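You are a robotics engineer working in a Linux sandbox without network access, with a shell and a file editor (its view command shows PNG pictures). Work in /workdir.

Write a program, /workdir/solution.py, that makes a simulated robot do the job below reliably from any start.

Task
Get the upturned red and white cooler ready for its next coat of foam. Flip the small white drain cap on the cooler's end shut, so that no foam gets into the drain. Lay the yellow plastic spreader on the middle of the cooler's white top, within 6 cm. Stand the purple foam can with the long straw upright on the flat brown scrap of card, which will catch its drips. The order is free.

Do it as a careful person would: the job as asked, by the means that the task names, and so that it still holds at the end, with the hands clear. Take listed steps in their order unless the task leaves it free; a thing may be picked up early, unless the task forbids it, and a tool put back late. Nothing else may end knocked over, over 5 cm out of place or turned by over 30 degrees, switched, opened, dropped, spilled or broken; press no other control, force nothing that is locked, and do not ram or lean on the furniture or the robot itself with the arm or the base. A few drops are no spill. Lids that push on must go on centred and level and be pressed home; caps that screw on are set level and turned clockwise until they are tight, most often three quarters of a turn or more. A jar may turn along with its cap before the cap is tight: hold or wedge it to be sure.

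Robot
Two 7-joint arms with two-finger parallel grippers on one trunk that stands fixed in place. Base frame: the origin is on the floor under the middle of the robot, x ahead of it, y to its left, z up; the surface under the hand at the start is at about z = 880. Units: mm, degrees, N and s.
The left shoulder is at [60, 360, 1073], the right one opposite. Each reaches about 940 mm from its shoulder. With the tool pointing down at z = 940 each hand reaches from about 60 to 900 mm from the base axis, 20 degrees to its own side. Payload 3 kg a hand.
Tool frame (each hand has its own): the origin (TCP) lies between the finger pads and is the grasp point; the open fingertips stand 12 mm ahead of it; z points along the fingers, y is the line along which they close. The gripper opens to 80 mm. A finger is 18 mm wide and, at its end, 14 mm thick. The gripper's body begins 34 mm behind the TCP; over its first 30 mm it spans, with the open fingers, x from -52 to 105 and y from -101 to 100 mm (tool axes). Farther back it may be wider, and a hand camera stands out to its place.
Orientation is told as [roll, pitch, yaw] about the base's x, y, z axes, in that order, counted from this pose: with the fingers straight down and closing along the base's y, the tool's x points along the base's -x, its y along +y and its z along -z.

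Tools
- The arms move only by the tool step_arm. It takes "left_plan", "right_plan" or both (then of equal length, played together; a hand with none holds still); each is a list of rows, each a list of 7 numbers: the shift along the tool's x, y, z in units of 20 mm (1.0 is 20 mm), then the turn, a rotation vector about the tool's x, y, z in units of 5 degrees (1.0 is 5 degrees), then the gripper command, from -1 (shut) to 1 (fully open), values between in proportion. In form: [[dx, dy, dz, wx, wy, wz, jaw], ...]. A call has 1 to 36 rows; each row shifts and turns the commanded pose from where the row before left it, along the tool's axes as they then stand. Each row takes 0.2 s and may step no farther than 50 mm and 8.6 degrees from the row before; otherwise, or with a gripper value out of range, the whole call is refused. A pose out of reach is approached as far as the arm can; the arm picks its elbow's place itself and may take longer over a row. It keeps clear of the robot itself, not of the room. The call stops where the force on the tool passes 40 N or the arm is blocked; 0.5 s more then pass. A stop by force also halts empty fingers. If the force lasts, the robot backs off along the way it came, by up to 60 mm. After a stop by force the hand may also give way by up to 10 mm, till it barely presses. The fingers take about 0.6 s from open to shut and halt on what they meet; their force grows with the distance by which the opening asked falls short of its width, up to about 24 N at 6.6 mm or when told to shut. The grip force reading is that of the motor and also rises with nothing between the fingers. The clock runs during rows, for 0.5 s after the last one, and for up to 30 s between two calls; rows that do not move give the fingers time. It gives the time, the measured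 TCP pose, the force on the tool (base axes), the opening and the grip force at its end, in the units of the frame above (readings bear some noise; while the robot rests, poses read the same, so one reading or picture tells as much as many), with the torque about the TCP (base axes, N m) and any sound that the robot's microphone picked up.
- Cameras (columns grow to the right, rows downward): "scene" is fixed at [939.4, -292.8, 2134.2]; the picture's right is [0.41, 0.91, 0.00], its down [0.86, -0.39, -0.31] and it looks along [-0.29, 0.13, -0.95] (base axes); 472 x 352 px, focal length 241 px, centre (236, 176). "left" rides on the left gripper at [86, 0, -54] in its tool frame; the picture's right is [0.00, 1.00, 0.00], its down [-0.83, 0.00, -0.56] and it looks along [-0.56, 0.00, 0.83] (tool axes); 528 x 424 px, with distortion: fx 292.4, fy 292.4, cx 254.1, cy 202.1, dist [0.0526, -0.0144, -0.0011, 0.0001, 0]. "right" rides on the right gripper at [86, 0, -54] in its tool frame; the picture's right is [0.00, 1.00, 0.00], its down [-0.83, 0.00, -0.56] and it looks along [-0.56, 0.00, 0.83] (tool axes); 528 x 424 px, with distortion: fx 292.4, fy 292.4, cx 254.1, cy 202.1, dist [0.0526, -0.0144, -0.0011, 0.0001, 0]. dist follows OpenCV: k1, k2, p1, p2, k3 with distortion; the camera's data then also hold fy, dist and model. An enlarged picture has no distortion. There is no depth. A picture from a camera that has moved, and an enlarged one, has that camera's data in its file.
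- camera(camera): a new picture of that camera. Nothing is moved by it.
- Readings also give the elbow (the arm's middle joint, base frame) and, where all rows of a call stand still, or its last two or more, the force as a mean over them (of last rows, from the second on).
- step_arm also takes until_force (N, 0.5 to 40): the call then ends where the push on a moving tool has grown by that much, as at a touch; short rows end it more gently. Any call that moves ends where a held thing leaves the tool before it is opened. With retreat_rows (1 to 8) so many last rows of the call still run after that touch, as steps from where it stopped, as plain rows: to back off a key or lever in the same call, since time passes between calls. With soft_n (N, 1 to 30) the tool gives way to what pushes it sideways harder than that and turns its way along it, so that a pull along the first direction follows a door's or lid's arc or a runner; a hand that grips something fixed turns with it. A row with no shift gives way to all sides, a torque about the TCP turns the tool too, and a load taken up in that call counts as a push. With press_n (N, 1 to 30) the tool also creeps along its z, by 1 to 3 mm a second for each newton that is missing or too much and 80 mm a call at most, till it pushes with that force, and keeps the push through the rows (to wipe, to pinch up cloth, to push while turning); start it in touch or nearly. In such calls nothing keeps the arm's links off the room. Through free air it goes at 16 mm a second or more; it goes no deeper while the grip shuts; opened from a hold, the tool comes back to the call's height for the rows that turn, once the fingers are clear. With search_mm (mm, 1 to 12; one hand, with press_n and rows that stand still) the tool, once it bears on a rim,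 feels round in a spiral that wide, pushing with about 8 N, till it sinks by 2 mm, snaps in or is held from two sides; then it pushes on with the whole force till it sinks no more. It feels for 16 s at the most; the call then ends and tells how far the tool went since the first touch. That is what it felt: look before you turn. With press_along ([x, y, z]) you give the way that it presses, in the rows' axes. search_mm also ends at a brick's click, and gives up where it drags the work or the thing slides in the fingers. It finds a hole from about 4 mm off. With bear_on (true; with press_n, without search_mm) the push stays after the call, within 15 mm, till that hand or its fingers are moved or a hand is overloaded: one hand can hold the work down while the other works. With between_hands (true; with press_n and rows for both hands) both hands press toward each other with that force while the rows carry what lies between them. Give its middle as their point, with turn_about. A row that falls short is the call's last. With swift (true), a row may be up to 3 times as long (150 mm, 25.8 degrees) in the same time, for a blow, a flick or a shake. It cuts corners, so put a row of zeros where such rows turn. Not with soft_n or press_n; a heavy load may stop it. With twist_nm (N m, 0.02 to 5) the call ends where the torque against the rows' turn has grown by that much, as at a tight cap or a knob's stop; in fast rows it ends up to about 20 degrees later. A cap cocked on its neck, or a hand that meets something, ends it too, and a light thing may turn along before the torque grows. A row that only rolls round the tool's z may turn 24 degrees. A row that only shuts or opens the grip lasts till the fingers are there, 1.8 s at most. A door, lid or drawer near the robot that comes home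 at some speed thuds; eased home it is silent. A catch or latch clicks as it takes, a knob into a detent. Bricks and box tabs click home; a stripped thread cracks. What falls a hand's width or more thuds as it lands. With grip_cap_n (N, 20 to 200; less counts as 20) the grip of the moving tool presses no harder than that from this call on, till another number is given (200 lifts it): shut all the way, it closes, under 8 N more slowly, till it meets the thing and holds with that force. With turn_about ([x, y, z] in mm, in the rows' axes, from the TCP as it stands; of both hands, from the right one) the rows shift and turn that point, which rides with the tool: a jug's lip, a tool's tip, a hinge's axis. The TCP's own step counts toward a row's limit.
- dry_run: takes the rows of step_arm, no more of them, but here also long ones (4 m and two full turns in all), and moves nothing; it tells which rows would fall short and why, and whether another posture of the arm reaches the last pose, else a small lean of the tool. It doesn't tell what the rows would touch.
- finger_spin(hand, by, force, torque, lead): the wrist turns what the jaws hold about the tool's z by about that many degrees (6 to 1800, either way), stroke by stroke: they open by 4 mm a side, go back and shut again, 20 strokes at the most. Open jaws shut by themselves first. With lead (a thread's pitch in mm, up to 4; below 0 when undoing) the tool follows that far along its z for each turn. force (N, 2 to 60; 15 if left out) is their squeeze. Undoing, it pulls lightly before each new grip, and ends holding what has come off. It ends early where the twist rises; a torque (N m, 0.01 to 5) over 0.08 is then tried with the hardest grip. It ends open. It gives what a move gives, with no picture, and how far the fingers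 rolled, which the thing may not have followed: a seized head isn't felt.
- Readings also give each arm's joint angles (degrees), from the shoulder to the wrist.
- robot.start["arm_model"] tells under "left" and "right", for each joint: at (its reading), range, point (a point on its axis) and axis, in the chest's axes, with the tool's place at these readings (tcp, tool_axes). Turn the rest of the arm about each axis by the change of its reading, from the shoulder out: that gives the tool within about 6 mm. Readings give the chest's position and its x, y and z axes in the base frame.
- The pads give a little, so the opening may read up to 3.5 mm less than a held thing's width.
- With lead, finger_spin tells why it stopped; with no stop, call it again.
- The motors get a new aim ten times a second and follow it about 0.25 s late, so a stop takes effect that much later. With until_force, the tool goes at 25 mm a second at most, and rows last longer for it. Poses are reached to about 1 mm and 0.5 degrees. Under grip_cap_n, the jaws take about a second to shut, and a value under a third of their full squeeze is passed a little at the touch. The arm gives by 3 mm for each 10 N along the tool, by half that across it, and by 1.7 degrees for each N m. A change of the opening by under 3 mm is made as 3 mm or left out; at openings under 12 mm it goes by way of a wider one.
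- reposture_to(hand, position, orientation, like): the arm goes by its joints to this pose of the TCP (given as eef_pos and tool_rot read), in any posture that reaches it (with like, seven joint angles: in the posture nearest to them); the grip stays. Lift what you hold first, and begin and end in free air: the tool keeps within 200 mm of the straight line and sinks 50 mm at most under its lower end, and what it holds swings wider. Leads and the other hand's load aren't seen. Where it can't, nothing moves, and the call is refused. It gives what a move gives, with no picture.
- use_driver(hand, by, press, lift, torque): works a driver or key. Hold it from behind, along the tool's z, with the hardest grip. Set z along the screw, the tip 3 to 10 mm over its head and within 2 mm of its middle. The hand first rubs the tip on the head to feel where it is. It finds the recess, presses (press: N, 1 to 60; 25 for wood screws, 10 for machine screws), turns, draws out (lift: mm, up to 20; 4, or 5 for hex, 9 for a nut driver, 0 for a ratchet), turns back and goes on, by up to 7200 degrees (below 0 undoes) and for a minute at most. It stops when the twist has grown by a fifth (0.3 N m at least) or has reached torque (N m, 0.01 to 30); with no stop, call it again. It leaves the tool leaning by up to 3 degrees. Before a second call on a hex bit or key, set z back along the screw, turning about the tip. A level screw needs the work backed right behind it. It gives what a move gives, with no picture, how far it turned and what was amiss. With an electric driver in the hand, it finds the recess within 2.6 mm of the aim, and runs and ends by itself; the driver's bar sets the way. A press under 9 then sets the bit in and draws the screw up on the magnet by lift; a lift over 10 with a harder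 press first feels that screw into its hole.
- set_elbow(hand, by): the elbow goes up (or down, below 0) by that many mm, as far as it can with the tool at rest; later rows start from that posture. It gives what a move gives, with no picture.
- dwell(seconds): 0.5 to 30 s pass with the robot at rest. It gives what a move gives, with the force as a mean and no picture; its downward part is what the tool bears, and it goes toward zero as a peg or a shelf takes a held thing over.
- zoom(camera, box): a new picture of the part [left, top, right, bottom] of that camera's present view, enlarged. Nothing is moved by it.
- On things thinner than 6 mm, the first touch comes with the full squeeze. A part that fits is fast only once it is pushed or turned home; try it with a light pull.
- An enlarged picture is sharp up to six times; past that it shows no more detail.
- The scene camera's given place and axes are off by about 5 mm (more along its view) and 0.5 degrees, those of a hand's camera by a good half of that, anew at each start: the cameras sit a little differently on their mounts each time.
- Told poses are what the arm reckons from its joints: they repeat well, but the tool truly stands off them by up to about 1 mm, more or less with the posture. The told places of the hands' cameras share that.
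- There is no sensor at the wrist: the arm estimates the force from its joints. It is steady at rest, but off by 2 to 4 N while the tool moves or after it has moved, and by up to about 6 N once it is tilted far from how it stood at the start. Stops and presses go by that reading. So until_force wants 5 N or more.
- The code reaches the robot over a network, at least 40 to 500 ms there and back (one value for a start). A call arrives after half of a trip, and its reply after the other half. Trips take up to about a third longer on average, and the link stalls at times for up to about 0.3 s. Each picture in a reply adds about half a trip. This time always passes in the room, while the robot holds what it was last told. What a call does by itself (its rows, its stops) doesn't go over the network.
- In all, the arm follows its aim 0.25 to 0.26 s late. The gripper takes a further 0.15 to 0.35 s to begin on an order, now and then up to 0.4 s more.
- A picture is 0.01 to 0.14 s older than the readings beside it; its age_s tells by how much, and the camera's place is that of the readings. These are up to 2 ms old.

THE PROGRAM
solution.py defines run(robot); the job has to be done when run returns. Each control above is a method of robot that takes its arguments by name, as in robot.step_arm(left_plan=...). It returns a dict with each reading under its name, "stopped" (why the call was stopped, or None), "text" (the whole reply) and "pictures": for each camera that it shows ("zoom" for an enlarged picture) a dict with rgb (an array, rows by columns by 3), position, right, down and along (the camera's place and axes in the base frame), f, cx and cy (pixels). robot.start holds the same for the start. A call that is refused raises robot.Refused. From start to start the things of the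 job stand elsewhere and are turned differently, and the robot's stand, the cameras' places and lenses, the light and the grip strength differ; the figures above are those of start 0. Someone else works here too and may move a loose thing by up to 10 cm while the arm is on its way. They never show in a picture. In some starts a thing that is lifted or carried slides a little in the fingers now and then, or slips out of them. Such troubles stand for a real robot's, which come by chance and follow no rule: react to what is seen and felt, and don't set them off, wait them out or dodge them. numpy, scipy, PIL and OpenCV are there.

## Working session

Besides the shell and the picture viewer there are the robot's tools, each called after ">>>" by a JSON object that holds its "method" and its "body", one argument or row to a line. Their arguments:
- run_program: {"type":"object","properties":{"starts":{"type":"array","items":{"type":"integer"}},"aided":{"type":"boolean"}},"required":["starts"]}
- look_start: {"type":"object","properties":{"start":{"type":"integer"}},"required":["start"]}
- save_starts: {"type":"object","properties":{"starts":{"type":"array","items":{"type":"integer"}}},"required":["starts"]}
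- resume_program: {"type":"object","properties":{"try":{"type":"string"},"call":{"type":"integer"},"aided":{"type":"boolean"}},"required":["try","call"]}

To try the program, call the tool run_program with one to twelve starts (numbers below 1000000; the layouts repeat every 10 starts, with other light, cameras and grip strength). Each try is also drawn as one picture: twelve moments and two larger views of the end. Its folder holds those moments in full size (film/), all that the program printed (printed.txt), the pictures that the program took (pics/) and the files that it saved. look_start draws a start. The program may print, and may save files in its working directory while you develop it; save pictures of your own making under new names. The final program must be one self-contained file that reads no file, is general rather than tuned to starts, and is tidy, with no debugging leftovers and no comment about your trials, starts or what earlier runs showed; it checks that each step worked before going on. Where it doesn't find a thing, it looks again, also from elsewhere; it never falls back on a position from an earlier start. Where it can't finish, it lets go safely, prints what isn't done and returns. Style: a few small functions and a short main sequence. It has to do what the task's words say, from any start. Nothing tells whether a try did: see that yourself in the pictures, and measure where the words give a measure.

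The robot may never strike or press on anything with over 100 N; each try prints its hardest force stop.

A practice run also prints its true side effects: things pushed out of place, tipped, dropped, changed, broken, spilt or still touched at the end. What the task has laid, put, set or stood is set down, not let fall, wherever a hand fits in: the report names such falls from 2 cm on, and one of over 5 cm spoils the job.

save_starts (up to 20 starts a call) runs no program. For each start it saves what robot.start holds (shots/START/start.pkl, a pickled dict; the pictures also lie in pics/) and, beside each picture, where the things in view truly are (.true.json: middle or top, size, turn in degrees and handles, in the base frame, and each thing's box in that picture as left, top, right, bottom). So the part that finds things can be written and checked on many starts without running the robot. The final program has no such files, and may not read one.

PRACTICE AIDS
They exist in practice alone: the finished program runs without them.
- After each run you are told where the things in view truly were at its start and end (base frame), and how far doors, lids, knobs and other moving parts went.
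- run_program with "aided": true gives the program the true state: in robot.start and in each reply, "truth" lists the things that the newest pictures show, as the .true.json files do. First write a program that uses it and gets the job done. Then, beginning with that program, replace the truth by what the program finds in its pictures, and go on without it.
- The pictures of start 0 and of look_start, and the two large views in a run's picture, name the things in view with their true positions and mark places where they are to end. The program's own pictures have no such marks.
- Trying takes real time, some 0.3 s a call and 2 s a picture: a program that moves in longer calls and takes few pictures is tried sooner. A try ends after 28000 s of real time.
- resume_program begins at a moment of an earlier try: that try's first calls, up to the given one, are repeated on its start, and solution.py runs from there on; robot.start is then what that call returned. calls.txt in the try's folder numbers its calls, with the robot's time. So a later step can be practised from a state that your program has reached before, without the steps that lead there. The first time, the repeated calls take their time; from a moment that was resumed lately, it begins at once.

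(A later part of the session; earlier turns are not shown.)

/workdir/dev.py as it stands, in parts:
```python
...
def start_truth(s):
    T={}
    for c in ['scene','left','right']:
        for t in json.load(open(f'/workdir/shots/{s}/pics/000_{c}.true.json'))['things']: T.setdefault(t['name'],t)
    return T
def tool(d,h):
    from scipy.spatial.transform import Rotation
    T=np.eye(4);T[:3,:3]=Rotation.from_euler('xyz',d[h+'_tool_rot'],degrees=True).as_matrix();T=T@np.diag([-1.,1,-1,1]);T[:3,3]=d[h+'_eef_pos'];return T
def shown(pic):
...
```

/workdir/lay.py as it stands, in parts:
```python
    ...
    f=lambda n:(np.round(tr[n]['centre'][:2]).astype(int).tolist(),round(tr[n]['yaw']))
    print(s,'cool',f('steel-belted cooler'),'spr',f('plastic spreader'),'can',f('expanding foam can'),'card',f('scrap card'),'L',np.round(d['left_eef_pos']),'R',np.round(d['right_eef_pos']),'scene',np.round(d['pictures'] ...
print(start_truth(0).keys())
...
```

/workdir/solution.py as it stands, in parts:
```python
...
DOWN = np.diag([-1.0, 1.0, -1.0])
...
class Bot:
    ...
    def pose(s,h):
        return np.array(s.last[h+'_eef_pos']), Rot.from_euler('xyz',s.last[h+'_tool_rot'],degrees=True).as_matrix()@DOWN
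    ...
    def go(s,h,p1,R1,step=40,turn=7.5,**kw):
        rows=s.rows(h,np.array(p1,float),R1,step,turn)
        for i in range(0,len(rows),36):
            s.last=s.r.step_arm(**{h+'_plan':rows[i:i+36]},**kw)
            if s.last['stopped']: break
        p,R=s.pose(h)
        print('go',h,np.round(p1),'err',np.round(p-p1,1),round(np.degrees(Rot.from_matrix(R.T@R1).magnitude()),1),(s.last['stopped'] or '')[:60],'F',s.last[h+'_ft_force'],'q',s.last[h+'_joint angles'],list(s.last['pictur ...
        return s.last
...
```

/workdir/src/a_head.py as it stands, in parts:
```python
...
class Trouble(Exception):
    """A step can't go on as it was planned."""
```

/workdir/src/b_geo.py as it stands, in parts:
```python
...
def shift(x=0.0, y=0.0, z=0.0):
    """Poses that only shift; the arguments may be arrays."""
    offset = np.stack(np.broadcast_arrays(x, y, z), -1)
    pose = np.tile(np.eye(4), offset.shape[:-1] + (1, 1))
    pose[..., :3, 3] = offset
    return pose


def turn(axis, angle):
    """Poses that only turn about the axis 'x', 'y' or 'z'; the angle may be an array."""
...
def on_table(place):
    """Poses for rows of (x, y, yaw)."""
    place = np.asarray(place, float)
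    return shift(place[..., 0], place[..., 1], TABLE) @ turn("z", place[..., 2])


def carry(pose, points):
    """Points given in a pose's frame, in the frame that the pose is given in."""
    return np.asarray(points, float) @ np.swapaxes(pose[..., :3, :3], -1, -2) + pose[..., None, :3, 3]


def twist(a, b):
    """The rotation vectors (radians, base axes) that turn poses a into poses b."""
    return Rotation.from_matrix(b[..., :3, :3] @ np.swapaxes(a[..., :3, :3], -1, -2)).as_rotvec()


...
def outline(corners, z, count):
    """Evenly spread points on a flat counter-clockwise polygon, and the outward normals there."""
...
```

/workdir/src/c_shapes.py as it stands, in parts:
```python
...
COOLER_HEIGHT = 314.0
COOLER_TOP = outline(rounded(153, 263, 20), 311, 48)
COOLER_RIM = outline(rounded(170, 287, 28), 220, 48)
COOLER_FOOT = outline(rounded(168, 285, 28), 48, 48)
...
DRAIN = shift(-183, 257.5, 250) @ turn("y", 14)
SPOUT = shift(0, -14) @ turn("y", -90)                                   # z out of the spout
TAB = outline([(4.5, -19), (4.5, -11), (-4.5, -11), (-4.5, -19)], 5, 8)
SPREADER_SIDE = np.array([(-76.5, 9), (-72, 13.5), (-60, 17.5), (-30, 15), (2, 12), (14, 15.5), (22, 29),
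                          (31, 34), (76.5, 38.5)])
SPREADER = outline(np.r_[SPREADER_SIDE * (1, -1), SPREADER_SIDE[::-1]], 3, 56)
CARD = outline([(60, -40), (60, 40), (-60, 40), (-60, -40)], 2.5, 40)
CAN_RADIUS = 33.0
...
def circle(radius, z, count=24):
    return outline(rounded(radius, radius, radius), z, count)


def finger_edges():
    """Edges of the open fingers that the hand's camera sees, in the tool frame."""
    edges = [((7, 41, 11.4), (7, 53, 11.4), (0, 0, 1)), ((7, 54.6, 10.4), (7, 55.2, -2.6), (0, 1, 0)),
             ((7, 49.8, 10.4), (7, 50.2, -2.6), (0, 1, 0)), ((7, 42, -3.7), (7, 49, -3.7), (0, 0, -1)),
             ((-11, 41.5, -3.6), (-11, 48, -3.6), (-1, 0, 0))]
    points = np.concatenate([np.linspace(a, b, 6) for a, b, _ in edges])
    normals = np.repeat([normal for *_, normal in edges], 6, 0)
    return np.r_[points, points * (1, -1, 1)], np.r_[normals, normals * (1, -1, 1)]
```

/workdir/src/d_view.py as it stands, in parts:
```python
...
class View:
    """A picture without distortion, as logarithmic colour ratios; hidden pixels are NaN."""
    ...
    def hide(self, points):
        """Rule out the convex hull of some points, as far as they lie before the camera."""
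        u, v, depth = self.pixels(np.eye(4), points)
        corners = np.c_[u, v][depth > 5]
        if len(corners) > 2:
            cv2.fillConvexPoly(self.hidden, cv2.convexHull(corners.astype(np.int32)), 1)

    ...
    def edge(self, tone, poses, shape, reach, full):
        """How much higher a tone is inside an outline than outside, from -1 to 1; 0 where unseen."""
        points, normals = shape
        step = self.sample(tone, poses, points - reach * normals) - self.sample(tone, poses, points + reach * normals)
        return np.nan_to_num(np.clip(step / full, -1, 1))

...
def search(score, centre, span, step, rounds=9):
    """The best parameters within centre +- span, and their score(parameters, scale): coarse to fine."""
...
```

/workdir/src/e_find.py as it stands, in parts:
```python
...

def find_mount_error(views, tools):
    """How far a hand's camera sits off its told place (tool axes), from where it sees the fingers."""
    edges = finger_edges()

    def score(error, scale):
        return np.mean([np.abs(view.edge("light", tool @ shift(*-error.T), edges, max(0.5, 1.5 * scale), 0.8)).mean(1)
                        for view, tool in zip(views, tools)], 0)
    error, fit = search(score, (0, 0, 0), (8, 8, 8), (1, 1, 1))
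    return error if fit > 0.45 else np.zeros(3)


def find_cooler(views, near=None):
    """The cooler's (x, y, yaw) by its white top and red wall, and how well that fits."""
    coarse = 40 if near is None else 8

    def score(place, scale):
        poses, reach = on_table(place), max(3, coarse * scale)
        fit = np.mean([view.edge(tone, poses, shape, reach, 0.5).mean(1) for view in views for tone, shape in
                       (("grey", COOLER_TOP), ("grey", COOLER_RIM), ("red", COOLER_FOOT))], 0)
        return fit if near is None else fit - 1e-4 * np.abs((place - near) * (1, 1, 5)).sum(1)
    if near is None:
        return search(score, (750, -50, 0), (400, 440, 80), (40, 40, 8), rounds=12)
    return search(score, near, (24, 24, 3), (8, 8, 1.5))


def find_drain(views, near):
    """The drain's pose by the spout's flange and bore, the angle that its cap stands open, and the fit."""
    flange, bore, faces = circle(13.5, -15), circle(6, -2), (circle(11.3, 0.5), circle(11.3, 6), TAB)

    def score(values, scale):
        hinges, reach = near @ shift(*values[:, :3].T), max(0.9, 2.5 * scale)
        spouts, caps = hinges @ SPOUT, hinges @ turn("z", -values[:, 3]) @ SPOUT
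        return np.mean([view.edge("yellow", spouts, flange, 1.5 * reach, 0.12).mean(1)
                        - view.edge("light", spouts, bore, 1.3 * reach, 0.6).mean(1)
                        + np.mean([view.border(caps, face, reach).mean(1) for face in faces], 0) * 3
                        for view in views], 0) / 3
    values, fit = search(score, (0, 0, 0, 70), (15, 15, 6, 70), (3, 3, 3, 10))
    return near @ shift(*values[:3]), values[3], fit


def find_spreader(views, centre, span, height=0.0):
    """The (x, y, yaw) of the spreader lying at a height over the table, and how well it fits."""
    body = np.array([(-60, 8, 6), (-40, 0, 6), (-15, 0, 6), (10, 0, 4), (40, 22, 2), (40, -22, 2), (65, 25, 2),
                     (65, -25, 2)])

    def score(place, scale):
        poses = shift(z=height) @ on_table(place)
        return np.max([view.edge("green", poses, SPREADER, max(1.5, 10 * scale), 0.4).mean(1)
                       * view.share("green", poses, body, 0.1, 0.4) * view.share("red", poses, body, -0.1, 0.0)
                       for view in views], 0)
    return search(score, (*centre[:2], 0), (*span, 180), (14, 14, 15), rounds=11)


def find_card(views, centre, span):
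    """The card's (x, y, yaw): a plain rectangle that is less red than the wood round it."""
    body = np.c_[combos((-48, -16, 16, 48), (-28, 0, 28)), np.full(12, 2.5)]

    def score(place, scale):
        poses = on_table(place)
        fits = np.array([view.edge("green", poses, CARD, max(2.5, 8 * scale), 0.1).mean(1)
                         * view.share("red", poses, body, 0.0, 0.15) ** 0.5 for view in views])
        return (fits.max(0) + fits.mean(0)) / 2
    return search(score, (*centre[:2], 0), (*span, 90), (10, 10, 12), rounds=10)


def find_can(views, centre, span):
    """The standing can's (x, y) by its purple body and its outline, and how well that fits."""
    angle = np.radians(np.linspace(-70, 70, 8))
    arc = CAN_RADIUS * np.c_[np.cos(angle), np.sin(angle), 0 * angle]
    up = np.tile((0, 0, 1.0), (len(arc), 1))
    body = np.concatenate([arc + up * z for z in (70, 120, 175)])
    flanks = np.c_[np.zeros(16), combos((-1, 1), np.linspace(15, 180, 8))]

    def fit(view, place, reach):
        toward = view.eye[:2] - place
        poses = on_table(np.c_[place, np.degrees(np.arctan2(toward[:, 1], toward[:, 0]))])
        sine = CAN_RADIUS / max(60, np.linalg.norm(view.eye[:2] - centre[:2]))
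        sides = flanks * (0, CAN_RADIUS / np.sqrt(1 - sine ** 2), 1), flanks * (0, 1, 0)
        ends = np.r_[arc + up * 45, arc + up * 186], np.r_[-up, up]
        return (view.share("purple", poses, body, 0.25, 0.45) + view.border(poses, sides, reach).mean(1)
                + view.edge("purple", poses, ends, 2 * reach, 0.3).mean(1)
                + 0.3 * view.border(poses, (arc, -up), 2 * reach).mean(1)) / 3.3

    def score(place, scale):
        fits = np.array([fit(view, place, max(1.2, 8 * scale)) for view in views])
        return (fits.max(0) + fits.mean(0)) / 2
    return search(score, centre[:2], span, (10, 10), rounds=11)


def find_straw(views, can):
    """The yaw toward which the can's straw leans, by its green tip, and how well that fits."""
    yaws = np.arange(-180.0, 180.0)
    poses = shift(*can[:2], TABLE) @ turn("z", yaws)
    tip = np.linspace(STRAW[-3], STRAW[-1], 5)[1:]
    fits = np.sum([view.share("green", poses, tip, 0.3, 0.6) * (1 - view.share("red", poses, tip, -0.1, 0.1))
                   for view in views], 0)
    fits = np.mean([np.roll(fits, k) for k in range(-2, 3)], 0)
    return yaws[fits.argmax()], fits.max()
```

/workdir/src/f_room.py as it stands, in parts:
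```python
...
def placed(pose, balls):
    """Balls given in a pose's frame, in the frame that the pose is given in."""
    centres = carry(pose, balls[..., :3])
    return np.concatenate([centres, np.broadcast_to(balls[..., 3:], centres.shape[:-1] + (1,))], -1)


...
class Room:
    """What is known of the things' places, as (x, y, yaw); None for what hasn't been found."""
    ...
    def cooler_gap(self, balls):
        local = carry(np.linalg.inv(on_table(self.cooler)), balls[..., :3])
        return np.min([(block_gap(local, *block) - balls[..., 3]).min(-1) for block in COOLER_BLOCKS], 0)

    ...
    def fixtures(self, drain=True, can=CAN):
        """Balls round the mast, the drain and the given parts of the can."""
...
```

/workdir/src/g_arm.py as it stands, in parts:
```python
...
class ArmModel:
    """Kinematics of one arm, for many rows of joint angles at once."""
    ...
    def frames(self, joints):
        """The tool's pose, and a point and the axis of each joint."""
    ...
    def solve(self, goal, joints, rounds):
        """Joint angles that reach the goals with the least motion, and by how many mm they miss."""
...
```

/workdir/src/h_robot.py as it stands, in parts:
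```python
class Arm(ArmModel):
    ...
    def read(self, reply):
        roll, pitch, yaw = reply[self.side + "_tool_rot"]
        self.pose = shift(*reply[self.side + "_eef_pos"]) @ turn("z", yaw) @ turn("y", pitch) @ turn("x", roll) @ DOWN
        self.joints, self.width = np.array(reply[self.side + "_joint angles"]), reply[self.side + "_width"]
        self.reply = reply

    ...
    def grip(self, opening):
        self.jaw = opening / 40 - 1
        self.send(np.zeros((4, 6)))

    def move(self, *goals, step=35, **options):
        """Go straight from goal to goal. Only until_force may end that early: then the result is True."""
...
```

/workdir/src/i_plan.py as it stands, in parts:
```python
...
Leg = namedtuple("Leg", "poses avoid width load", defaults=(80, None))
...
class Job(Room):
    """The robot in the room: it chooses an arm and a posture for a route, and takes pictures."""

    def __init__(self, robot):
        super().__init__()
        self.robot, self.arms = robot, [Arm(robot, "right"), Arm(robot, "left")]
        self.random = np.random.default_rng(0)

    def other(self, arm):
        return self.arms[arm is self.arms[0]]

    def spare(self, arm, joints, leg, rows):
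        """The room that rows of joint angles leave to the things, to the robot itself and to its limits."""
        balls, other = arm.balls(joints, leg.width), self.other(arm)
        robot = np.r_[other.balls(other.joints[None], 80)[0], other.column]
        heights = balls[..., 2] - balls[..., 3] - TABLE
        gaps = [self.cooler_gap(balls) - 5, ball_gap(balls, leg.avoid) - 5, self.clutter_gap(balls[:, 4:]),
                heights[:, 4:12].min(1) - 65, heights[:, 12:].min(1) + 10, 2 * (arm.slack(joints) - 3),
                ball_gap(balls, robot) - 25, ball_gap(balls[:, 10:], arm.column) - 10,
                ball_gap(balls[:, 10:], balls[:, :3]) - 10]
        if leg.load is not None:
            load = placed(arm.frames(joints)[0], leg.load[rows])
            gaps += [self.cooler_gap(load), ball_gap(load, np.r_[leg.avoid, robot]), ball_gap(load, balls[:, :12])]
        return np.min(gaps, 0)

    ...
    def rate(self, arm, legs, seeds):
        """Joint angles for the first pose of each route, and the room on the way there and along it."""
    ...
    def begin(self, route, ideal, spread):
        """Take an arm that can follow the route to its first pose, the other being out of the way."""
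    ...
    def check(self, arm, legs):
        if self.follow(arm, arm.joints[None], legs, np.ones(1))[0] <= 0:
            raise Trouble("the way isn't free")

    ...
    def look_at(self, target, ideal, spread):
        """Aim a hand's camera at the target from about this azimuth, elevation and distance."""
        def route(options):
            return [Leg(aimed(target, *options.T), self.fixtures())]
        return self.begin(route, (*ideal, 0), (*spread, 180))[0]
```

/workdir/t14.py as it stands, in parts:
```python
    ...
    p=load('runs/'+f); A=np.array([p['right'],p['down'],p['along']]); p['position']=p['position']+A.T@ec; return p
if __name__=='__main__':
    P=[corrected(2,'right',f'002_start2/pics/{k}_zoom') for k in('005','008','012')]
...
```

```bash
cd /workdir; python - <<'EOF'
s=open('src/c_shapes.py').read()
i=s.index('SPOUT = '); j=s.index('SPREADER_SIDE =')
s=s[:i]+'SPOUT = shift(0, -13) @ turn("y", -90)                                   # z out of the spout\n'+s[j:]
s=s.replace('''def finger_edges''','''def cap_surface():
    """Points on the rim and faces of the cap's disc and tab, and the normals there, in the spout's frame."""
    tab = [(4.5, -11), (-4.5, -11), (-4.5, -19), (4.5, -19)]
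    parts = [circle(11.3, 3), outline(tab, 3.5, 12)]
    for points, side in ((circle(10, 5.5, 16)[0], 1), (circle(10, 0.3, 16)[0], -1),
                         (outline(tab, 5, 8)[0], 1), (outline(tab, 2, 8)[0], -1)):
        parts.append((points, np.tile((0, 0, side), (len(points), 1))))
    return tuple(np.concatenate(part) for part in zip(*parts))


def finger_edges''')
open('src/c_shapes.py','w').write(s)
s=open('src/e_find.py').read()
i=s.index('def find_drain'); j=s.index('def find_spreader')
s=s[:i]+'''def find_drain(views, near):
    """The drain's pose by the spout's bore and the cap's outline, the cap's angle, and how well they fit."""
    flange, bore, cap = circle(13.5, -15), circle(6, -2.5), cap_surface()

    def score(values, scale):
        hinges, reach = near @ shift(*values[:, :3].T), max(1.0, 3 * scale)
        spouts, caps = hinges @ SPOUT, hinges @ turn("z", -values[:, 3]) @ SPOUT
        return np.mean([0.3 * view.edge("yellow", spouts, flange, 1.5 * reach, 0.12).mean(1)
                        - 0.5 * view.edge("light", spouts, bore, 1.3 * reach, 0.6).mean(1)
                        + 1.5 * view.edge("grey", caps, cap, 1.5 * reach, 0.4).mean(1) for view in views], 0)
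    values, fit = search(score, (0, 0, 0, 70), (15, 15, 3, 70), (3, 3, 3, 10))
    return near @ shift(*values[:3]), values[3], fit


'''+s[j:]
open('src/e_find.py','w').write(s)
EOF
cat > src/j_see.py <<'EOF'
# ---------------------------------------------------------------- looking

def table_views(job, arms, scene=False, can=True):
    """Fresh views for flat things on the table, with what the cooler and the can hide ruled out."""
    views = [arm.view() for arm in arms] + ([job.scene()] if scene else [])
    for view in views:
        view.hide(carry(on_table(job.cooler), np.r_[COOLER_TOP[0], COOLER_RIM[0], COOLER_FOOT[0]]))
        if can and job.can is not None:
            view.hide(carry(on_table(job.can), np.r_[circle(CAN_RADIUS + 2, 0)[0], circle(CAN_RADIUS + 2, 205)[0]]))
    return views


def work_area(job):
    """The centre and the half sizes of the table within reach."""
    return np.array((job.cooler[0] - 180, 50)), (230, 640)


def see_cooler(job):
    """Find the cooler, drawing the hands back for a wider view if need be."""
    pictures = job.robot.start["pictures"]
    views = [View(pictures["scene"])] + [arm.view(pictures[arm.side]) for arm in job.arms]
    for _ in range(4):
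        place, fit = find_cooler(views)
        if fit > 0.08:
            job.cooler = find_cooler(views[1:], place)[0]
            job.drain = on_table(job.cooler) @ DRAIN
            return
        for arm in job.arms:
            arm.move(shift(x=-30, z=30) @ arm.pose)
        views = [job.scene()] + [arm.view() for arm in job.arms]
    raise Trouble("the cooler wasn't found")


def seek(job, spot, name, last):
    """Call spot(job) till it finds its thing, looking in between at its last place and along the table."""
    centre, span = work_area(job)
    for attempt in range(8):
        near = last is not None and attempt % 2 == 0
        target = last[:2] if near else centre + (-100, (0.5, -0.5, 0, 0.8)[attempt // 2] * span[1])
        job.look_at((*target, TABLE + 60), (job.random.uniform(-20, 50) if attempt else 30, 45, 480), (25, 8, 70))
        if spot(job):
            return
    raise Trouble(f"the {name} wasn't found")


def spot_can(job, arms=None, span=None):
    views = [arm.view() for arm in arms or job.arms]
    place, fit = find_can(views, *(work_area(job) if span is None else (job.can, span)))
    yaw, straw_fit = find_straw(views, place)
    unmoved = job.can is not None and np.linalg.norm(place - job.can[:2]) < 10
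    if fit < 0.3 or (straw_fit < 0.3 and not unmoved):
        return False
    job.can = np.r_[place, job.can[2] if straw_fit < 0.3 else yaw]
    return True


def spot_card(job, span=None):
    place, fit = find_card(table_views(job, job.arms), *(work_area(job) if span is None else (job.card, span)))
    if fit > 0.25:
        job.card = place
    return fit > 0.25


def spot_spreader(job, arms=None, span=None):
    views = table_views(job, arms or job.arms, scene=arms is None)
    place, fit = find_spreader(views, *(work_area(job) if span is None else (job.spreader, span)))
    if fit > 0.3:
        job.spreader = place
    return fit > 0.3


EOF
cat > src/k_steps.py <<'EOF'
# ---------------------------------------------------------------- the three steps

def close_in(job, arm, route, options, stages, spot):
    """Go along the first legs of a route, looking again at each and following the thing if it has moved."""
    for stage in stages:
        for _ in range(4):
            if not spot():
                raise Trouble("it is out of sight")
            legs = route(options)
            job.check(arm, legs[stage:])
            goal = legs[stage].poses[0]
            if np.linalg.norm((goal - arm.pose)[:3, 3]) < 6 and np.linalg.norm(twist(goal, arm.pose)) < 0.1:
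                return legs
            arm.move(goal, step=25)
            if stage != stages[-1]:
                break
    raise Trouble("it keeps moving")


def touch_down(arm, height):
    """Lower the hand till it, or what it holds, bears on something; that is expected at this height."""
    for _ in range(2):
        arm.move(shift(z=height - 10 - arm.pose[2, 3]) @ arm.pose, step=2, until_force=6)
        if arm.pose[2, 3] < height + 4:
            return


def holds(arm, width):
    if abs(arm.width - width) > 10:
        raise Trouble("it isn't in the fingers")


def cap_is_shut(job):
    for _ in range(3):
        target, yaw = job.drain[:3, 3], job.cooler[2]
        views = [job.look_at(target, (yaw, elevation, 190), spread).view()
                 for elevation, spread in ((30, (20, 10, 20)), (82, (40, 6, 20)))]
        drain, angle, fit = find_drain(views, job.drain)
        if fit > 0.15:
            job.drain, job.cap_angle = drain, angle
            return angle < 7
    raise Trouble("the drain wasn't found")


def shut_cap(job):
    """Sweep the cap round its hinge with the edge of the shut fingers."""
    def route(options):
        pitch, yaw = options.T
        hand = turn("z", job.cooler[2] + yaw) @ turn("y", -pitch) @ DOWN

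        def edge_at(angle, out=0.0):
            place = carry(job.drain, carry(turn("z", -angle), [(-7, -26, 0)]) - (out, 0, 0))[0]
            return shift(*place) @ hand @ shift(9, 14, -12)
        path = [edge_at(150, 60), *(edge_at(angle) for angle in np.linspace(150, 5, 72)), edge_at(5, -4), edge_at(5, 60)]
        return [Leg(shift(z=50) @ path[0], job.fixtures())] + [Leg(poses, job.fixtures(drain=False), 0) for poses in path]

    arm, options = job.begin(lambda options: route(options)[::15], (56, 0), (12, 20))
    entry, ready, first, *sweep, pressed, clear = (leg.poses[0] for leg in route(options))
    arm.grip(0)
    try:
        arm.move(ready, first, step=15)
        arm.move(*sweep, step=2, until_force=18)
        if "click" not in arm.reply["text"]:
            arm.move(pressed, step=0.5, until_force=7)
    finally:
        arm.move(clear, shift(z=50) @ clear, step=15)
        arm.grip(80)


def spreader_is_laid(job):
    views = [job.scene()] + [arm.view() for arm in job.arms]
    place, fit = find_spreader(views, job.cooler, (200, 300), COOLER_HEIGHT)
    if fit > 0.3:
        job.spreader = place
        return np.linalg.norm(place[:2] - job.cooler[:2]) < 45
    if not spot_spreader(job):
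        seek(job, spot_spreader, "spreader", job.spreader)
    return False


def lay_spreader(job):
    """Take the spreader by its handle from above, and lay it on the middle of the cooler."""
    def route(options):
        along, across, tilt, flip, yaw, short = options.T
        tips = 12 * np.cos(np.radians(tilt)) + 9 * np.abs(np.sin(np.radians(tilt)))
        hold = shift(along, 0, tips) @ turn("z", 180 * (flip > 0)) @ DOWN @ turn("y", tilt)
        take = on_table(job.spreader) @ shift(y=across) @ hold
        put = shift(job.cooler[0] - short, job.cooler[1], TABLE + COOLER_HEIGHT) @ turn("z", yaw) @ hold
        avoid = job.fixtures()
        return [Leg(shift(z=z) @ poses, avoid, width) for poses, z, width in
                ((take, 380, 80), (take, 150, 80), (take, 30, 80), (take, 355, 30), (put, 40, 30), (put, 110, 80))]

    arm, options = job.begin(route, (-24, 0, 0, 0, 0, 10), (12, 16, 30, 1, 180, 12))
    try:
        legs = close_in(job, arm, route, options, (1, 2), lambda: spot_spreader(job, [arm], (130, 130)))
        arm.move(shift(z=-20) @ legs[2].poses[0])
        touch_down(arm, legs[2].poses[0][2, 3] - 30)
        arm.move(shift(z=1.5) @ arm.pose)
        arm.grip(0)
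        holds(arm, 27)
        arm.move(legs[3].poses[0], step=25)
        holds(arm, 27)
        arm.move(legs[4].poses[0], step=25)
        holds(arm, 27)
        touch_down(arm, legs[4].poses[0][2, 3] - 40)
    finally:
        arm.grip(80)
        arm.move(shift(z=max(0, TABLE + 430 - arm.pose[2, 3])) @ arm.pose)


def can_is_on_card(job):
    seek(job, spot_can, "can", job.can)
    if not spot_card(job):
        seek(job, spot_card, "card", job.card)
    return np.linalg.norm(job.can[:2] - job.card[:2]) < 15


def stand_can(job):
    """Take the can from the side with a level hand, and stand it on the middle of the card."""
    def route(options):
        azimuth, back, swing = options.T
        hold = turn("y", 90) @ turn("z", 180) @ shift(z=-5)
        take = shift(*job.can[:2], TABLE + 150) @ turn("z", azimuth) @ hold
        put = shift(*job.card[:2], TABLE + 153) @ turn("z", azimuth + swing) @ hold
        load = placed(np.linalg.inv(take) @ on_table(job.can), CAN)
        head = placed(on_table(job.can), CAN_HEAD)
        whole, free, behind = job.fixtures(), job.fixtures(can=CAN[:0]), shift(z=-back)
        return [Leg(shift(z=260) @ take @ behind @ turn("y", -30), whole), Leg(take @ behind, whole),
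                Leg(take @ shift(z=-50), np.r_[free, head]), Leg(take, np.r_[free, head]),
                Leg(shift(z=25) @ take, free, 66, load), Leg(shift(z=22) @ put, free, 66, load), Leg(put, free, 80, load),
                Leg(put @ behind, free), Leg(shift(z=260) @ put @ behind @ turn("y", -30), free)]

    arm, options = job.begin(route, (20, 115, 0), (130, 35, 120))
    behind = shift(z=-options[0, 1])
    way_out = [arm.pose]
    try:
        legs = close_in(job, arm, route, options, (1, 2), lambda: spot_can(job, None, (130, 130)))
        take, lifted, over, put = (leg.poses[0] for leg in legs[3:7])
        arm.move(take, step=12)
        arm.grip(0)
        holds(arm, 64)
        arm.move(lifted, over, step=12)
        holds(arm, 64)
        touch_down(arm, put[2, 3])
        job.can = np.r_[job.card[:2], job.can[2] + options[0, 2]]
    finally:
        arm.grip(80)
        back = arm.pose @ behind
        arm.move(back, step=15)
        arm.move(shift(z=260) @ back @ turn("y", -30))


STEPS = (("shut the drain cap", cap_is_shut, shut_cap),
         ("lay the spreader on the cooler", spreader_is_laid, lay_spreader),
         ("stand the can on the card", can_is_on_card, stand_can))


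def see_to(job, is_done, do):
    """Do a step till the pictures show that it is done; False if that never comes."""
    for attempts_left in range(5, -1, -1):
        try:
            if is_done(job):
                return True
            if attempts_left:
                do(job)
        except (Trouble, job.robot.Refused) as trouble:
            print(f"{do.__name__}: {trouble}")
    return False


def run(robot):
    job = Job(robot)
    see_cooler(job)
    seek(job, spot_can, "can", None)
    undone = [name for name, is_done, do in STEPS if not see_to(job, is_done, do)]
    print("Not done: " + "; ".join(undone) if undone else "All done.")
EOF
python - <<'EOF'
s=open('src/i_plan.py').read()
s=s.replace('''    def spare(''','''    def scene(self):
        return View(self.robot.camera(camera="scene")["pictures"]["scene"])

    def spare(''')
open('src/i_plan.py','w').write(s)
EOF
cat > src/z_debug.py <<'EOF'


# ================================================================ DEBUG
import pickle, time, traceback
np.set_printoptions(suppress=True, precision=1, linewidth=200)
OVERRIDE = set("@OVERRIDE@".split(","))
TRUTH, LOG, T0 = {}, [], time.time()
NOW = {"t": 0, "n": 0}
wrap = lambda a, m=360: (a + m / 2) % m - m / 2
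def say(*a): print(f"[{NOW['n']:3d} {NOW['t']:6.1f}]", *a, flush=True)
def note(reply):
    NOW["t"] = reply.get("t", NOW["t"])
    tr = reply.get("truth") or []
    for t in (tr if isinstance(tr, list) else tr["things"]):
        old = TRUTH.get(t["name"])
        if old and (np.abs(np.subtract(old["centre"], t["centre"])).max() > 1.5 or old.get("now") != t.get("now")):
            say("   TRUTH", t["name"], old["centre"], "->", t["centre"], t.get("yaw"), t.get("tilt"), t.get("now"))
        TRUTH[t["name"]] = t
class Spy:
    def __init__(s, r): s.r, s.start, s.Refused = r, r.start, r.Refused; note(r.start)
    def __getattr__(s, name):
        def call(**kw):
            NOW["n"] += 1
            try: reply = getattr(s.r, name)(**kw)
            except s.Refused as e: say("REFUSED", name, str(e)[:200]); raise
            note(reply)
            if name in ("step_arm", "reposture_to"):
                h = kw.get("hand") or ("left" if "left_plan" in kw else "right")
                heard = [l for l in reply["text"].split("\n") if l.startswith("heard")]
                more = f"dq {np.abs(np.subtract(kw['like'], reply[h + '_joint angles'])).max():.0f}" if name == "reposture_to" else f"rows {len(kw[h + '_plan'])}"
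                say(name[:4], h[0], reply[h + "_eef_pos"], "F", reply[h + "_ft_force"], "w", reply[h + "_width"], more, (reply["stopped"] or "")[:70], *heard)
            return reply
        return call
_vinit = View.__init__
def vinit(s, picture, mount_error=0.0):
    _vinit(s, picture, mount_error); s.raw = (dict(picture), mount_error)
View.__init__ = vinit
def pack(v):
    p = dict(v.raw[0]); p["rgb"] = cv2.imencode(".png", np.asarray(p["rgb"], np.uint8))[1]
    return p, v.raw[1], cv2.imencode(".png", v.hidden)[1]
def wrapped(name, thing, conv):
    f = globals()[name]
    def g(views, *a):
        t0 = time.time(); out = f(views, *a); t = TRUTH.get(thing)
        LOG.append(dict(name=name, views=[pack(v) for v in views], args=a, out=out, truth=dict(TRUTH), n=NOW["n"]))
        want = conv(t, *a) if t else None
        if name == "find_drain":
            say(name, out[0][:3, 3], round(out[1], 1), f"fit {out[2]:.2f}", "err", want and ((np.linalg.inv(want[0]) @ out[0])[:3, 3], round(out[1] - want[1], 1)))
        else:
            err = None
            if want:
                err = np.atleast_1d(out[0] - want[0]).astype(float)
                if len(err) != 2: err[-1] = wrap(err[-1], 180 if name == "find_card" else 360)
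            say(name, len(views), np.array(out[0]), f"fit {out[1]:.2f}", "err", err, f"{time.time() - t0:.1f}s")
        return want if want and name[5:] in OVERRIDE else out
    globals()[name] = g
wrapped("find_cooler", "steel-belted cooler", lambda t, *a: (np.r_[np.add(t["centre"][:2], (1, -4)), t["yaw"] - 90], 1.0))
wrapped("find_drain", "drain cap", lambda t, near: (shift(*(t["pivot"] - near[:3, 3])) @ near, t["now"], 1.0))
wrapped("find_spreader", "plastic spreader", lambda t, c, s, h=0: (np.r_[t["centre"][:2], t["yaw"]], float(abs(t["centre"][2] - TABLE - h) < 30)))
wrapped("find_card", "scrap card", lambda t, *a: (np.r_[t["centre"][:2], t["yaw"]], 1.0))
wrapped("find_can", "expanding foam can", lambda t, *a: (np.array(t["centre"][:2]), 1.0))
wrapped("find_straw", "expanding foam can", lambda t, *a: (t["yaw"] + 180, 1.0))
_best = Job.best
def best(s, arm, route, ideal, spread, count=600):
    t0 = time.time(); r = _best(s, arm, route, ideal, spread, count)
    room = r and s.rate(arm, route(r[0][None]), r[1][None])[1]
    say("plan", route.__qualname__.split(".<")[0], arm.side, *(r or ["NONE"]), "room", room, f"{time.time() - t0:.1f}s")
    return r
Job.best = best
_run = run
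def run(robot):
    try: _run(Spy(robot))
    except Exception: traceback.print_exc(file=__import__("sys").stdout)
    finally:
        say("real", round(time.time() - T0))
        if LOG: pickle.dump(LOG, open("log.pkl", "wb"))
EOF
cat > build.sh <<'EOF'
#!/bin/bash
# build.sh            -> clean solution.py ; build.sh debug [overrides] -> with debug layer
cd /workdir; cat src/[a-y]_*.py > solution.py
if [ "$1" = debug ]; then sed "s/@OVERRIDE@/$2/" src/z_debug.py >> solution.py; fi
python -c "import ast;ast.parse(open('/workdir/solution.py').read())"; wc -l solution.py
EOF
chmod +x build.sh; ./build.sh debug cooler,drain,spreader,card,can,straw
cat > fake.py <<'EOF'
"""kinematic stand-in for the robot, for testing the planning offline"""
import sys,pickle,numpy as np,io,contextlib
src=''.join(open(f).read() for f in sorted(__import__('glob').glob('/workdir/src/*_*.py'))).replace('@OVERRIDE@','')
exec(compile(src,'sol','exec'))
from dev import start_truth
class Fake:
    class Refused(Exception): pass
    def __init__(s,n,jit=0,seed=0):
        s.start=pickle.load(open(f'/workdir/shots/{n}/start.pkl','rb')); tr=start_truth(n); r=np.random.default_rng(seed)
        s.m={h:ArmModel(s.start,h) for h in('left','right')}; s.q={h:np.array(s.start[h+'_joint angles']) for h in s.m}; s.w={h:80. for h in s.m}
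        g=lambda k,o=0:np.r_[tr[k]['centre'][:2],tr[k]['yaw']+o].astype(float)
        s.cooler=g('steel-belted cooler',-90)+(1,-4,0); s.P=dict(spreader=g('plastic spreader'),can=g('expanding foam can',180),card=g('scrap card'))
        room=Room(); room.cooler=s.cooler
        while jit:
            P={k:v+np.r_[r.uniform(-jit,jit,2),r.uniform(-180,180)] for k,v in s.P.items()}
            pts=dict(spreader=carry(on_table(P['spreader']),SPREADER[0]),card=carry(on_table(P['card']),CARD[0]),can=carry(on_table(P['can']),circle(33,100)[0]))
            ok=all(v[:,0].min()>s.cooler[0]-355 and room.cooler_gap(np.c_[v,np.zeros(len(v))])>(15 if k!='can' else 35) for k,v in pts.items())
            if ok and np.linalg.norm((P['can']-P['card'])[:2])>100 and room.cooler_gap(placed(on_table(P['card']),CAN_BODY))>10 and room.cooler_gap(placed(on_table(P['can']),CAN))>10: s.P=P;break
        s.cap=132.; s.top=False; s.held=None; s.calls=0
    def T(s,h): return s.m[h].frames(s.q[h][None])[0][0]
    def reply(s,stopped=None):
        d=dict(stopped=stopped,text='',pictures=s.start['pictures'],t=0); s.calls+=1
        for h in s.m:
            T=s.T(h); d[h+'_eef_pos']=T[:3,3].round(1).tolist(); d[h+'_tool_rot']=Rotation.from_matrix((T@DOWN)[:3,:3]).as_euler('xyz',degrees=True).tolist()
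            d[h+'_joint angles']=s.q[h].tolist(); d[h+'_width']=s.w[h]; d[h+'_ft_force']=[0,0,0]
        return d
    def camera(s,camera): return s.reply()
    def reposture_to(s,hand,position,orientation,like): s.q[hand]=np.array(like); return s.reply()
    def step_arm(s,left_plan=None,right_plan=None,until_force=None,**k):
        h='left' if left_plan else 'right'; T=s.T(h)
        for r in left_plan or right_plan:
            D=shift(*np.array(r[:3])*20); D[:3,:3]=Rotation.from_rotvec(np.array(r[3:6])*5,degrees=True).as_matrix(); T=T@D
            assert np.linalg.norm(r[:3])<=2.5 and np.linalg.norm(r[3:6])*5<=8.6
            q,miss=s.m[h].solve(T[None],s.q[h][None],4); s.q[h]=q[0]
            w=(r[6]+1)*40
            if w<5 and s.w[h]>70:
                for k,wd in(('spreader',27),('can',64)):
                    L=on_table(s.P[k])
                    if np.linalg.norm((T-L)[:2,3])<50 and T[2,3]<1080: s.held=(k,np.linalg.inv(T)@L,wd)
            if w>40 and s.held:
                L=T@s.held[1]; s.P[s.held[0]]=np.r_[L[:2,3],np.degrees(np.arctan2(L[1,0],L[0,0]))]; s.top|=s.held[0]=='spreader' and L[2,3]>1100; s.held=None
            s.w[h]=s.held[2] if s.held else w
            if until_force and w<5 and not s.held: s.cap=0.
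            if until_force and (T[2,3]<893 or s.held and (T@s.held[1])[2,3]<(883 if s.held[0]=='can' else 1194)): return s.reply('touch')
        return s.reply()
def trial(n,jit=0,seed=0):
    f=Fake(n,jit,seed); G=globals()
    G['find_cooler']=lambda *a:(f.cooler,1); G['find_mount_error']=lambda *a:np.zeros(3)
    G['find_drain']=lambda v,near:(on_table(f.cooler)@DRAIN,f.cap,1)
    G['find_spreader']=lambda v,c,s,h=0:(f.P['spreader'],float((h>0)==f.top))
    G['find_card']=lambda *a:(f.P['card'],1); G['find_can']=lambda *a:(f.P['can'][:2],1); G['find_straw']=lambda *a:(f.P['can'][2],1)
    print('=====',n,seed,f.cooler,f.P); run(f)
if __name__=='__main__':
    jit=int(sys.argv[1])
    for a in sys.argv[2:]: trial(int(a)%10,jit,int(a))
EOF
OMP_NUM_THREADS=1 python fake.py 0 0 | cut -c1-200
```

```text
938 solution.py
===== 0 0 [ 820. -119.   16.] {'spreader': array([ 521., -327.,  120.]), 'can': array([629., 290., 188.]), 'card': array([530., 237., -81.])}
[  0    0.0] plan Job.park left [-62.5  42.5 659.2  -8.1] [ 85.5 -74.2 -32.7  81.4 -51.3 141.8 -33.3] room [30.] 1.3s
[  1    0.0] repo l [239.2, 397.2, 1536.3] F [0, 0, 0] w 80.0 dq 0 
[  2    0.0] repo l [364.9, 629.1, 1371.9] F [0, 0, 0] w 80.0 dq 0 
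[  2    0.0] plan Job.look_at right [ 31.3  47.  494.9  12.3] [34.1 13.8 36.6 78.8 -8.5 78.5 48.4] room [30.] 0.9s
[  3    0.0] repo r [335.2, 235.3, 1261.1] F [0, 0, 0] w 80.0 dq 0 
[  5    0.0] plan Job.look_at right [ 13.4  30.3 189.2 -18.9] [ 26.5   2.2  24.4 101.2 -28.5  64.2  33.8] room [30.] 1.1s
[  6    0.0] repo r [508.1, 76.1, 1211.6] F [0, 0, 0] w 80.0 dq 0 
[  7    0.0] plan Job.look_at right [  19.9   81.1  203.4 -106. ] [ 29.1  26.6  38.8  67.6 -52.8 101.3 -62.8] room [30.] 1.0s
[  8    0.0] repo r [516.2, 104.8, 1223.5] F [0, 0, 0] w 80.0 dq 0 
[  9    0.0] repo r [533.4, 105.2, 1237.3] F [0, 0, 0] w 80.0 dq 0 
[ 10    0.0] plan shut_cap right [54.8  0.4] [-34.3 -38.3  77.3 127.5  21.2  14.4  22.1] room [30.] 1.9s
[ 11    0.0] repo r [429.7, 149.2, 1310.4] F [0, 0, 0] w 80.0 dq 0 
[ 12    0.0] repo r [485.2, 94.4, 1195.7] F [0, 0, 0] w 80.0 dq 0 
[ 13    0.0] step r [485.2, 94.4, 1195.7] F [0, 0, 0] w 0.0 rows 4 
[ 14    0.0] step r [541.1, 110.4, 1131.3] F [0, 0, 0] w 0.0 rows 9 
[ 15    0.0] step r [529.5, 80.8, 1136.1] F [0, 0, 0] w 0.0 rows 36 
[ 16    0.0] step r [553.2, 60.6, 1131.8] F [0, 0, 0] w 0.0 rows 35 
[ 17    0.0] step r [556.8, 61.5, 1130.8] F [0, 0, 0] w 0.0 rows 8 
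[ 18    0.0] step r [497.2, 44.5, 1196.3] F [0, 0, 0] w 0.0 rows 9 
[ 19    0.0] step r [497.2, 44.5, 1196.3] F [0, 0, 0] w 80.0 rows 4 
[ 19    0.0] plan Job.look_at right [ 14.3  29.7 188.2  19.2] [ -0.6  -9.2  40.9 116.1   5.4  41.6  37.6] room [30.] 1.1s
[ 20    0.0] repo r [514.7, 49.3, 1210.4] F [0, 0, 0] w 80.0 dq 0 
[ 21    0.0] plan Job.look_at right [  9.8  80.9 206.4  68.7] [24.1 12.1  5.7 83.  30.6 79.3 81.6] room [30.] 1.5s
[ 22    0.0] repo r [576.2, 40.2, 1244.2] F [0, 0, 0] w 80.0 dq 0 
[ 29    0.0] plan lay_spreader right NONE room None 2.1s
[ 29    0.0] plan Job.park right [ 60.5  43.7 640.5   8. ] [ 84.  -74.8 -32.9  86.9 -48.4 139.2 -28. ] room [30.] 1.9s
[ 30    0.0] repo r [411.8, -88.9, 1441.6] F [0, 0, 0] w 80.0 dq 0 
[ 31    0.0] repo r [321.3, -355.9, 1508.8] F [0, 0, 0] w 80.0 dq 0 
[ 32    0.0] repo r [363.5, -603.0, 1367.2] F [0, 0, 0] w 80.0 dq 0 
[ 32    0.0] plan lay_spreader left NONE room None 0.2s
[ 32    0.0] plan lay_spreader right [-21.6 -13.8 -25.3  -0.4  14.8  17.3] [  -0.9   -3.5   -5.7   92.5   20.5  105.7 -123.5] room [12.9] 11.4s
[ 33    0.0] repo r [326.1, -381.8, 1461.6] F [0, 0, 0] w 80.0 dq 0 
[ 34    0.0] repo r [543.7, -338.8, 1274.7] F [0, 0, 0] w 80.0 dq 0 
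[ 36    0.0] step r [543.7, -338.8, 1044.7] F [0, 0, 0] w 80.0 rows 10 
[ 38    0.0] step r [543.7, -338.8, 924.7] F [0, 0, 0] w 80.0 rows 5 
[ 40    0.0] step r [543.7, -338.8, 904.7] F [0, 0, 0] w 80.0 rows 1 
[ 41    0.0] step r [543.7, -338.8, 891.9] F [0, 0, 0] w 80.0 rows 11 touch
[ 42    0.0] step r [543.7, -338.8, 893.4] F [0, 0, 0] w 80.0 rows 1 
[ 43    0.0] step r [543.7, -338.8, 893.4] F [0, 0, 0] w 27 rows 4 
[ 44    0.0] step r [543.7, -338.8, 1249.7] F [0, 0, 0] w 27 rows 15 
[ 45    0.0] step r [781.8, -124.5, 1248.7] F [0, 0, 0] w 27 rows 22 
[ 46    0.0] step r [781.8, -124.5, 1206.4] F [0, 0, 0] w 27 rows 26 touch
[ 47    0.0] step r [781.8, -124.5, 1206.4] F [0, 0, 0] w 80.0 rows 4 
[ 48    0.0] step r [781.8, -124.5, 1310.0] F [0, 0, 0] w 80.0 rows 3 
[ 51    0.0] plan Job.look_at right [ 29.4  45.8 482.5  15.3] [19.9  6.5 36.8 90.  -1.1 71.3 38.9] room [30.] 2.2s
[ 52    0.0] repo r [422.1, 161.3, 1246.5] F [0, 0, 0] w 80.0 dq 0 
[ 56    0.0] plan stand_can right [ -1.6 112.7  16.7] [ 39.2  43.5  54.6  53.3 -93.6  86.3 -99.7] room [7.5] 4.4s
[ 57    0.0] repo r [443.8, 209.3, 1247.0] F [0, 0, 0] w 80.0 dq 0 
[ 58    0.0] repo r [476.4, 257.8, 1266.4] F [0, 0, 0] w 80.0 dq 0 
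[ 59    0.0] repo r [511.4, 293.3, 1290.0] F [0, 0, 0] w 80.0 dq 0 
[ 62    0.0] step r [511.4, 293.4, 1030.0] F [0, 0, 0] w 80.0 rows 11 
[ 65    0.0] step r [574.0, 291.5, 1030.0] F [0, 0, 0] w 80.0 rows 3 
[ 68    0.0] step r [624.0, 290.2, 1030.0] F [0, 0, 0] w 80.0 rows 5 
[ 69    0.0] step r [624.0, 290.2, 1030.0] F [0, 0, 0] w 64 rows 4 
[ 70    0.0] step r [525.1, 235.7, 1055.0] F [0, 0, 0] w 64 rows 13 
[ 71    0.0] step r [525.1, 235.7, 1031.0] F [0, 0, 0] w 64 rows 16 touch
[ 72    0.0] step r [525.1, 235.7, 1031.0] F [0, 0, 0] w 80.0 rows 4 
[ 73    0.0] step r [416.4, 206.3, 1031.0] F [0, 0, 0] w 80.0 rows 8 
[ 74    0.0] step r [416.3, 206.3, 1291.0] F [0, 0, 0] w 80.0 rows 8 
[ 74    0.0] plan Job.look_at right [ 35.9  46.5 472.7 -93.9] [ -2.  -37.7  66.7 122.8 -21.2  56.4 -40.8] room [30.] 1.3s
[ 75    0.0] repo r [337.2, 161.0, 1285.5] F [0, 0, 0] w 80.0 dq 0 
[ 76    0.0] repo r [292.8, 115.5, 1213.4] F [0, 0, 0] w 80.0 dq 0 
All done.
[ 80    0.0] real 35sol:886: UserWarning: Gimbal lock detected. Setting third angle to zero since it is not possible to uniquely determine all angles.
```

>>> {"method": "run_program", "body": {
  "starts": [0,3],
  "aided": true
}}

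```text
start 0: the program ran to its end; ended at 6 s after 2 calls; force stops 0; side effects: none; picture: runs/006_start0/film.png
truly, at the start (base frame, mm): drain cap middle [562.0, 84.0, 1132.0], turned to 132.0 degrees (shut 0.0, open 140.0); plastic spreader middle [521.0, -327.0, 884.0], turned 120.0 degrees; steel-belted cooler middle [819.0, -115.0, 1052.0], turned 106.0 degrees; expanding foam can middle [629.0, 290.0, 987.0], turned 8.0 degrees; scrap card middle [530.0, 237.0, 881.0], turned -81.0 degrees; straw tip middle [539.0, 278.0, 1218.0], slid to 0.0 (shut 0.0, open 8.0)
truly, at the end (base frame, mm): drain cap middle [562.0, 84.0, 1132.0], turned to 132.0 degrees (shut 0.0, open 140.0); plastic spreader middle [521.0, -327.0, 884.0], turned 120.0 degrees; steel-belted cooler middle [819.0, -115.0, 1052.0], turned 106.0 degrees; expanding foam can middle [629.0, 290.0, 987.0], turned 8.0 degrees; scrap card middle [530.0, 237.0, 881.0], turned -81.0 degrees; straw tip middle [539.0, 278.0, 1218.0], slid to 0.0 (shut 0.0, open 8.0)
truly, parts that move: drain cap turns from 0 (shut) to 140 (open) degrees: 132 at the start, 132 to 132 on the way, 132 at the end; straw tip slides from 0 (shut) to 8 (open) mm: 0 at the start, 0 to 0 on the way, 0 at the end
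[  0    0.0] find_cooler 3 [ 820.8 -121.8   15.9] fit 0.16 err [ 0.8 -2.8 -0.1] 0.6s
[  0    0.0] find_cooler 2 [ 821.5 -121.2   15.8] fit 0.21 err [ 1.5 -2.2 -0.2] 0.1s
[  0    0.0] plan Job.park left [-62.5  42.5 659.2  -8.1] [ 85.5 -74.2 -32.7  81.4 -51.3 141.8 -33.3] room [30.] 1.6s
[  1    3.9] repo l [239.1, 397.7, 1536.1] F [-0.7, -1.8, 0.2] w 80.0 dq 0 
[  2    6.4] repo l [364.8, 629.3, 1371.8] F [-0.6, -2.1, -0.8] w 80.0 dq 42 
Traceback (most recent call last):
  File "solution.py", line 934, in run
    try: _run(Spy(robot))
         ~~~~^^^^^^^^^^^^
  File "solution.py", line 860, in run
    seek(job, spot_can, "can", None)
    ~~~~^^^^^^^^^^^^^^^^^^^^^^^^^^^^
  File "solution.py", line 655, in seek
    job.look_at((*target, TABLE + 60), (job.random.uniform(-20, 50) if attempt else 30, 45, 480), (25, 8, 70))
    ~~~~~~~~~~~^^^^^^^^^^^^^^^^^^^^^^^^^^^^^^^^^^^^^^^^^^^^^^^^^^^^^^^^^^^^^^^^^^^^^^^^^^^^^^^^^^^^^^^^^^^^^^^
  File "solution.py", line 613, in look_at
    return self.begin(route, (*ideal, 0), (*spread, 180))[0]
           ~~~~~~~~~~^^^^^^^^^^^^^^^^^^^^^^^^^^^^^^^^^^^^
  File "solution.py", line 585, in begin
    self.park(self.other(arm))
    ~~~~~~~~~^^^^^^^^^^^^^^^^^
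  File "solution.py", line 606, in park
    arm.travel(plan[1])
    ~~~~~~~~~~^^^^^^^^^
  File "solution.py", line 492, in travel
    raise Trouble(f"the {self.side} arm didn't take the posture asked")
<run_path>.Trouble: the left arm didn't take the posture asked
[  2    6.4] real 5

start 3: the program ran to its end; ended at 7 s after 2 calls; force stops 0; side effects: none; picture: runs/006_start3/film.png
truly, at the start (base frame, mm): drain cap middle [512.0, 234.0, 1132.0], turned to 132.0 degrees (shut 0.0, open 140.0); plastic spreader middle [474.0, -145.0, 884.0], turned -46.0 degrees; steel-belted cooler middle [769.0, 35.0, 1052.0], turned 106.0 degrees; expanding foam can middle [451.0, 404.0, 987.0], turned 73.0 degrees; scrap card middle [491.0, 221.0, 881.0], turned -67.0 degrees; straw tip middle [425.0, 317.0, 1218.0], slid to 0.0 (shut 0.0, open 8.0); foam trigger middle [446.0, 387.0, 1133.0], slid to -0.0 (shut 0.0, open 4.0)
truly, at the end (base frame, mm): drain cap middle [512.0, 234.0, 1132.0], turned to 132.0 degrees (shut 0.0, open 140.0); plastic spreader middle [474.0, -145.0, 884.0], turned -46.0 degrees; steel-belted cooler middle [769.0, 35.0, 1052.0], turned 106.0 degrees; expanding foam can middle [451.0, 404.0, 987.0], turned 73.0 degrees; scrap card middle [491.0, 221.0, 881.0], turned -67.0 degrees; foam trigger middle [446.0, 387.0, 1133.0], slid to -0.0 (shut 0.0, open 4.0); straw tip middle [425.0, 317.0, 1218.0], slid to 0.0 (shut 0.0, open 8.0)
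truly, parts that move: drain cap turns from 0 (shut) to 140 (open) degrees: 132 at the start, 132 to 132 on the way, 132 at the end; straw tip slides from 0 (shut) to 8 (open) mm: 0 at the start, 0 to 0 on the way, 0 at the end; foam trigger slides from 0 (shut) to 4 (open) mm: -0 at the start, -0 to -0 on the way, -0 at the end
[  0    0.0] find_cooler 3 [766.4  31.   16. ] fit 0.19 err [-3.6 -0.   0. ] 0.7s
[  0    0.0] find_cooler 2 [767.7  30.2  15.9] fit 0.24 err [-2.3 -0.8 -0.1] 0.1s
[  0    0.0] plan Job.park left [-62.3  41.6 650.7  -6.6] [ 56.6 -65.  -41.2  93.4 -33.9 127.1 -49.7] room [30.] 1.5s
[  1    4.0] repo l [265.6, 481.1, 1481.4] F [0.5, -0.4, 1.2] w 80.0 dq 0 
[  2    6.3] repo l [312.3, 627.6, 1360.4] F [-0.7, -0.5, 1.4] w 80.0 dq 26 
Traceback (most recent call last):
  File "solution.py", line 934, in run
    try: _run(Spy(robot))
         ~~~~^^^^^^^^^^^^
  File "solution.py", line 860, in run
    seek(job, spot_can, "can", None)
    ~~~~^^^^^^^^^^^^^^^^^^^^^^^^^^^^
  File "solution.py", line 655, in seek
    job.look_at((*target, TABLE + 60), (job.random.uniform(-20, 50) if attempt else 30, 45, 480), (25, 8, 70))
    ~~~~~~~~~~~^^^^^^^^^^^^^^^^^^^^^^^^^^^^^^^^^^^^^^^^^^^^^^^^^^^^^^^^^^^^^^^^^^^^^^^^^^^^^^^^^^^^^^^^^^^^^^^
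  File "solution.py", line 613, in look_at
    return self.begin(route, (*ideal, 0), (*spread, 180))[0]
           ~~~~~~~~~~^^^^^^^^^^^^^^^^^^^^^^^^^^^^^^^^^^^^
  File "solution.py", line 585, in begin
    self.park(self.other(arm))
    ~~~~~~~~~^^^^^^^^^^^^^^^^^
  File "solution.py", line 606, in park
    arm.travel(plan[1])
    ~~~~~~~~~~^^^^^^^^^
  File "solution.py", line 492, in travel
    raise Trouble(f"the {self.side} arm didn't take the posture asked")
<run_path>.Trouble: the left arm didn't take the posture asked
[  2    6.3] real 5
```

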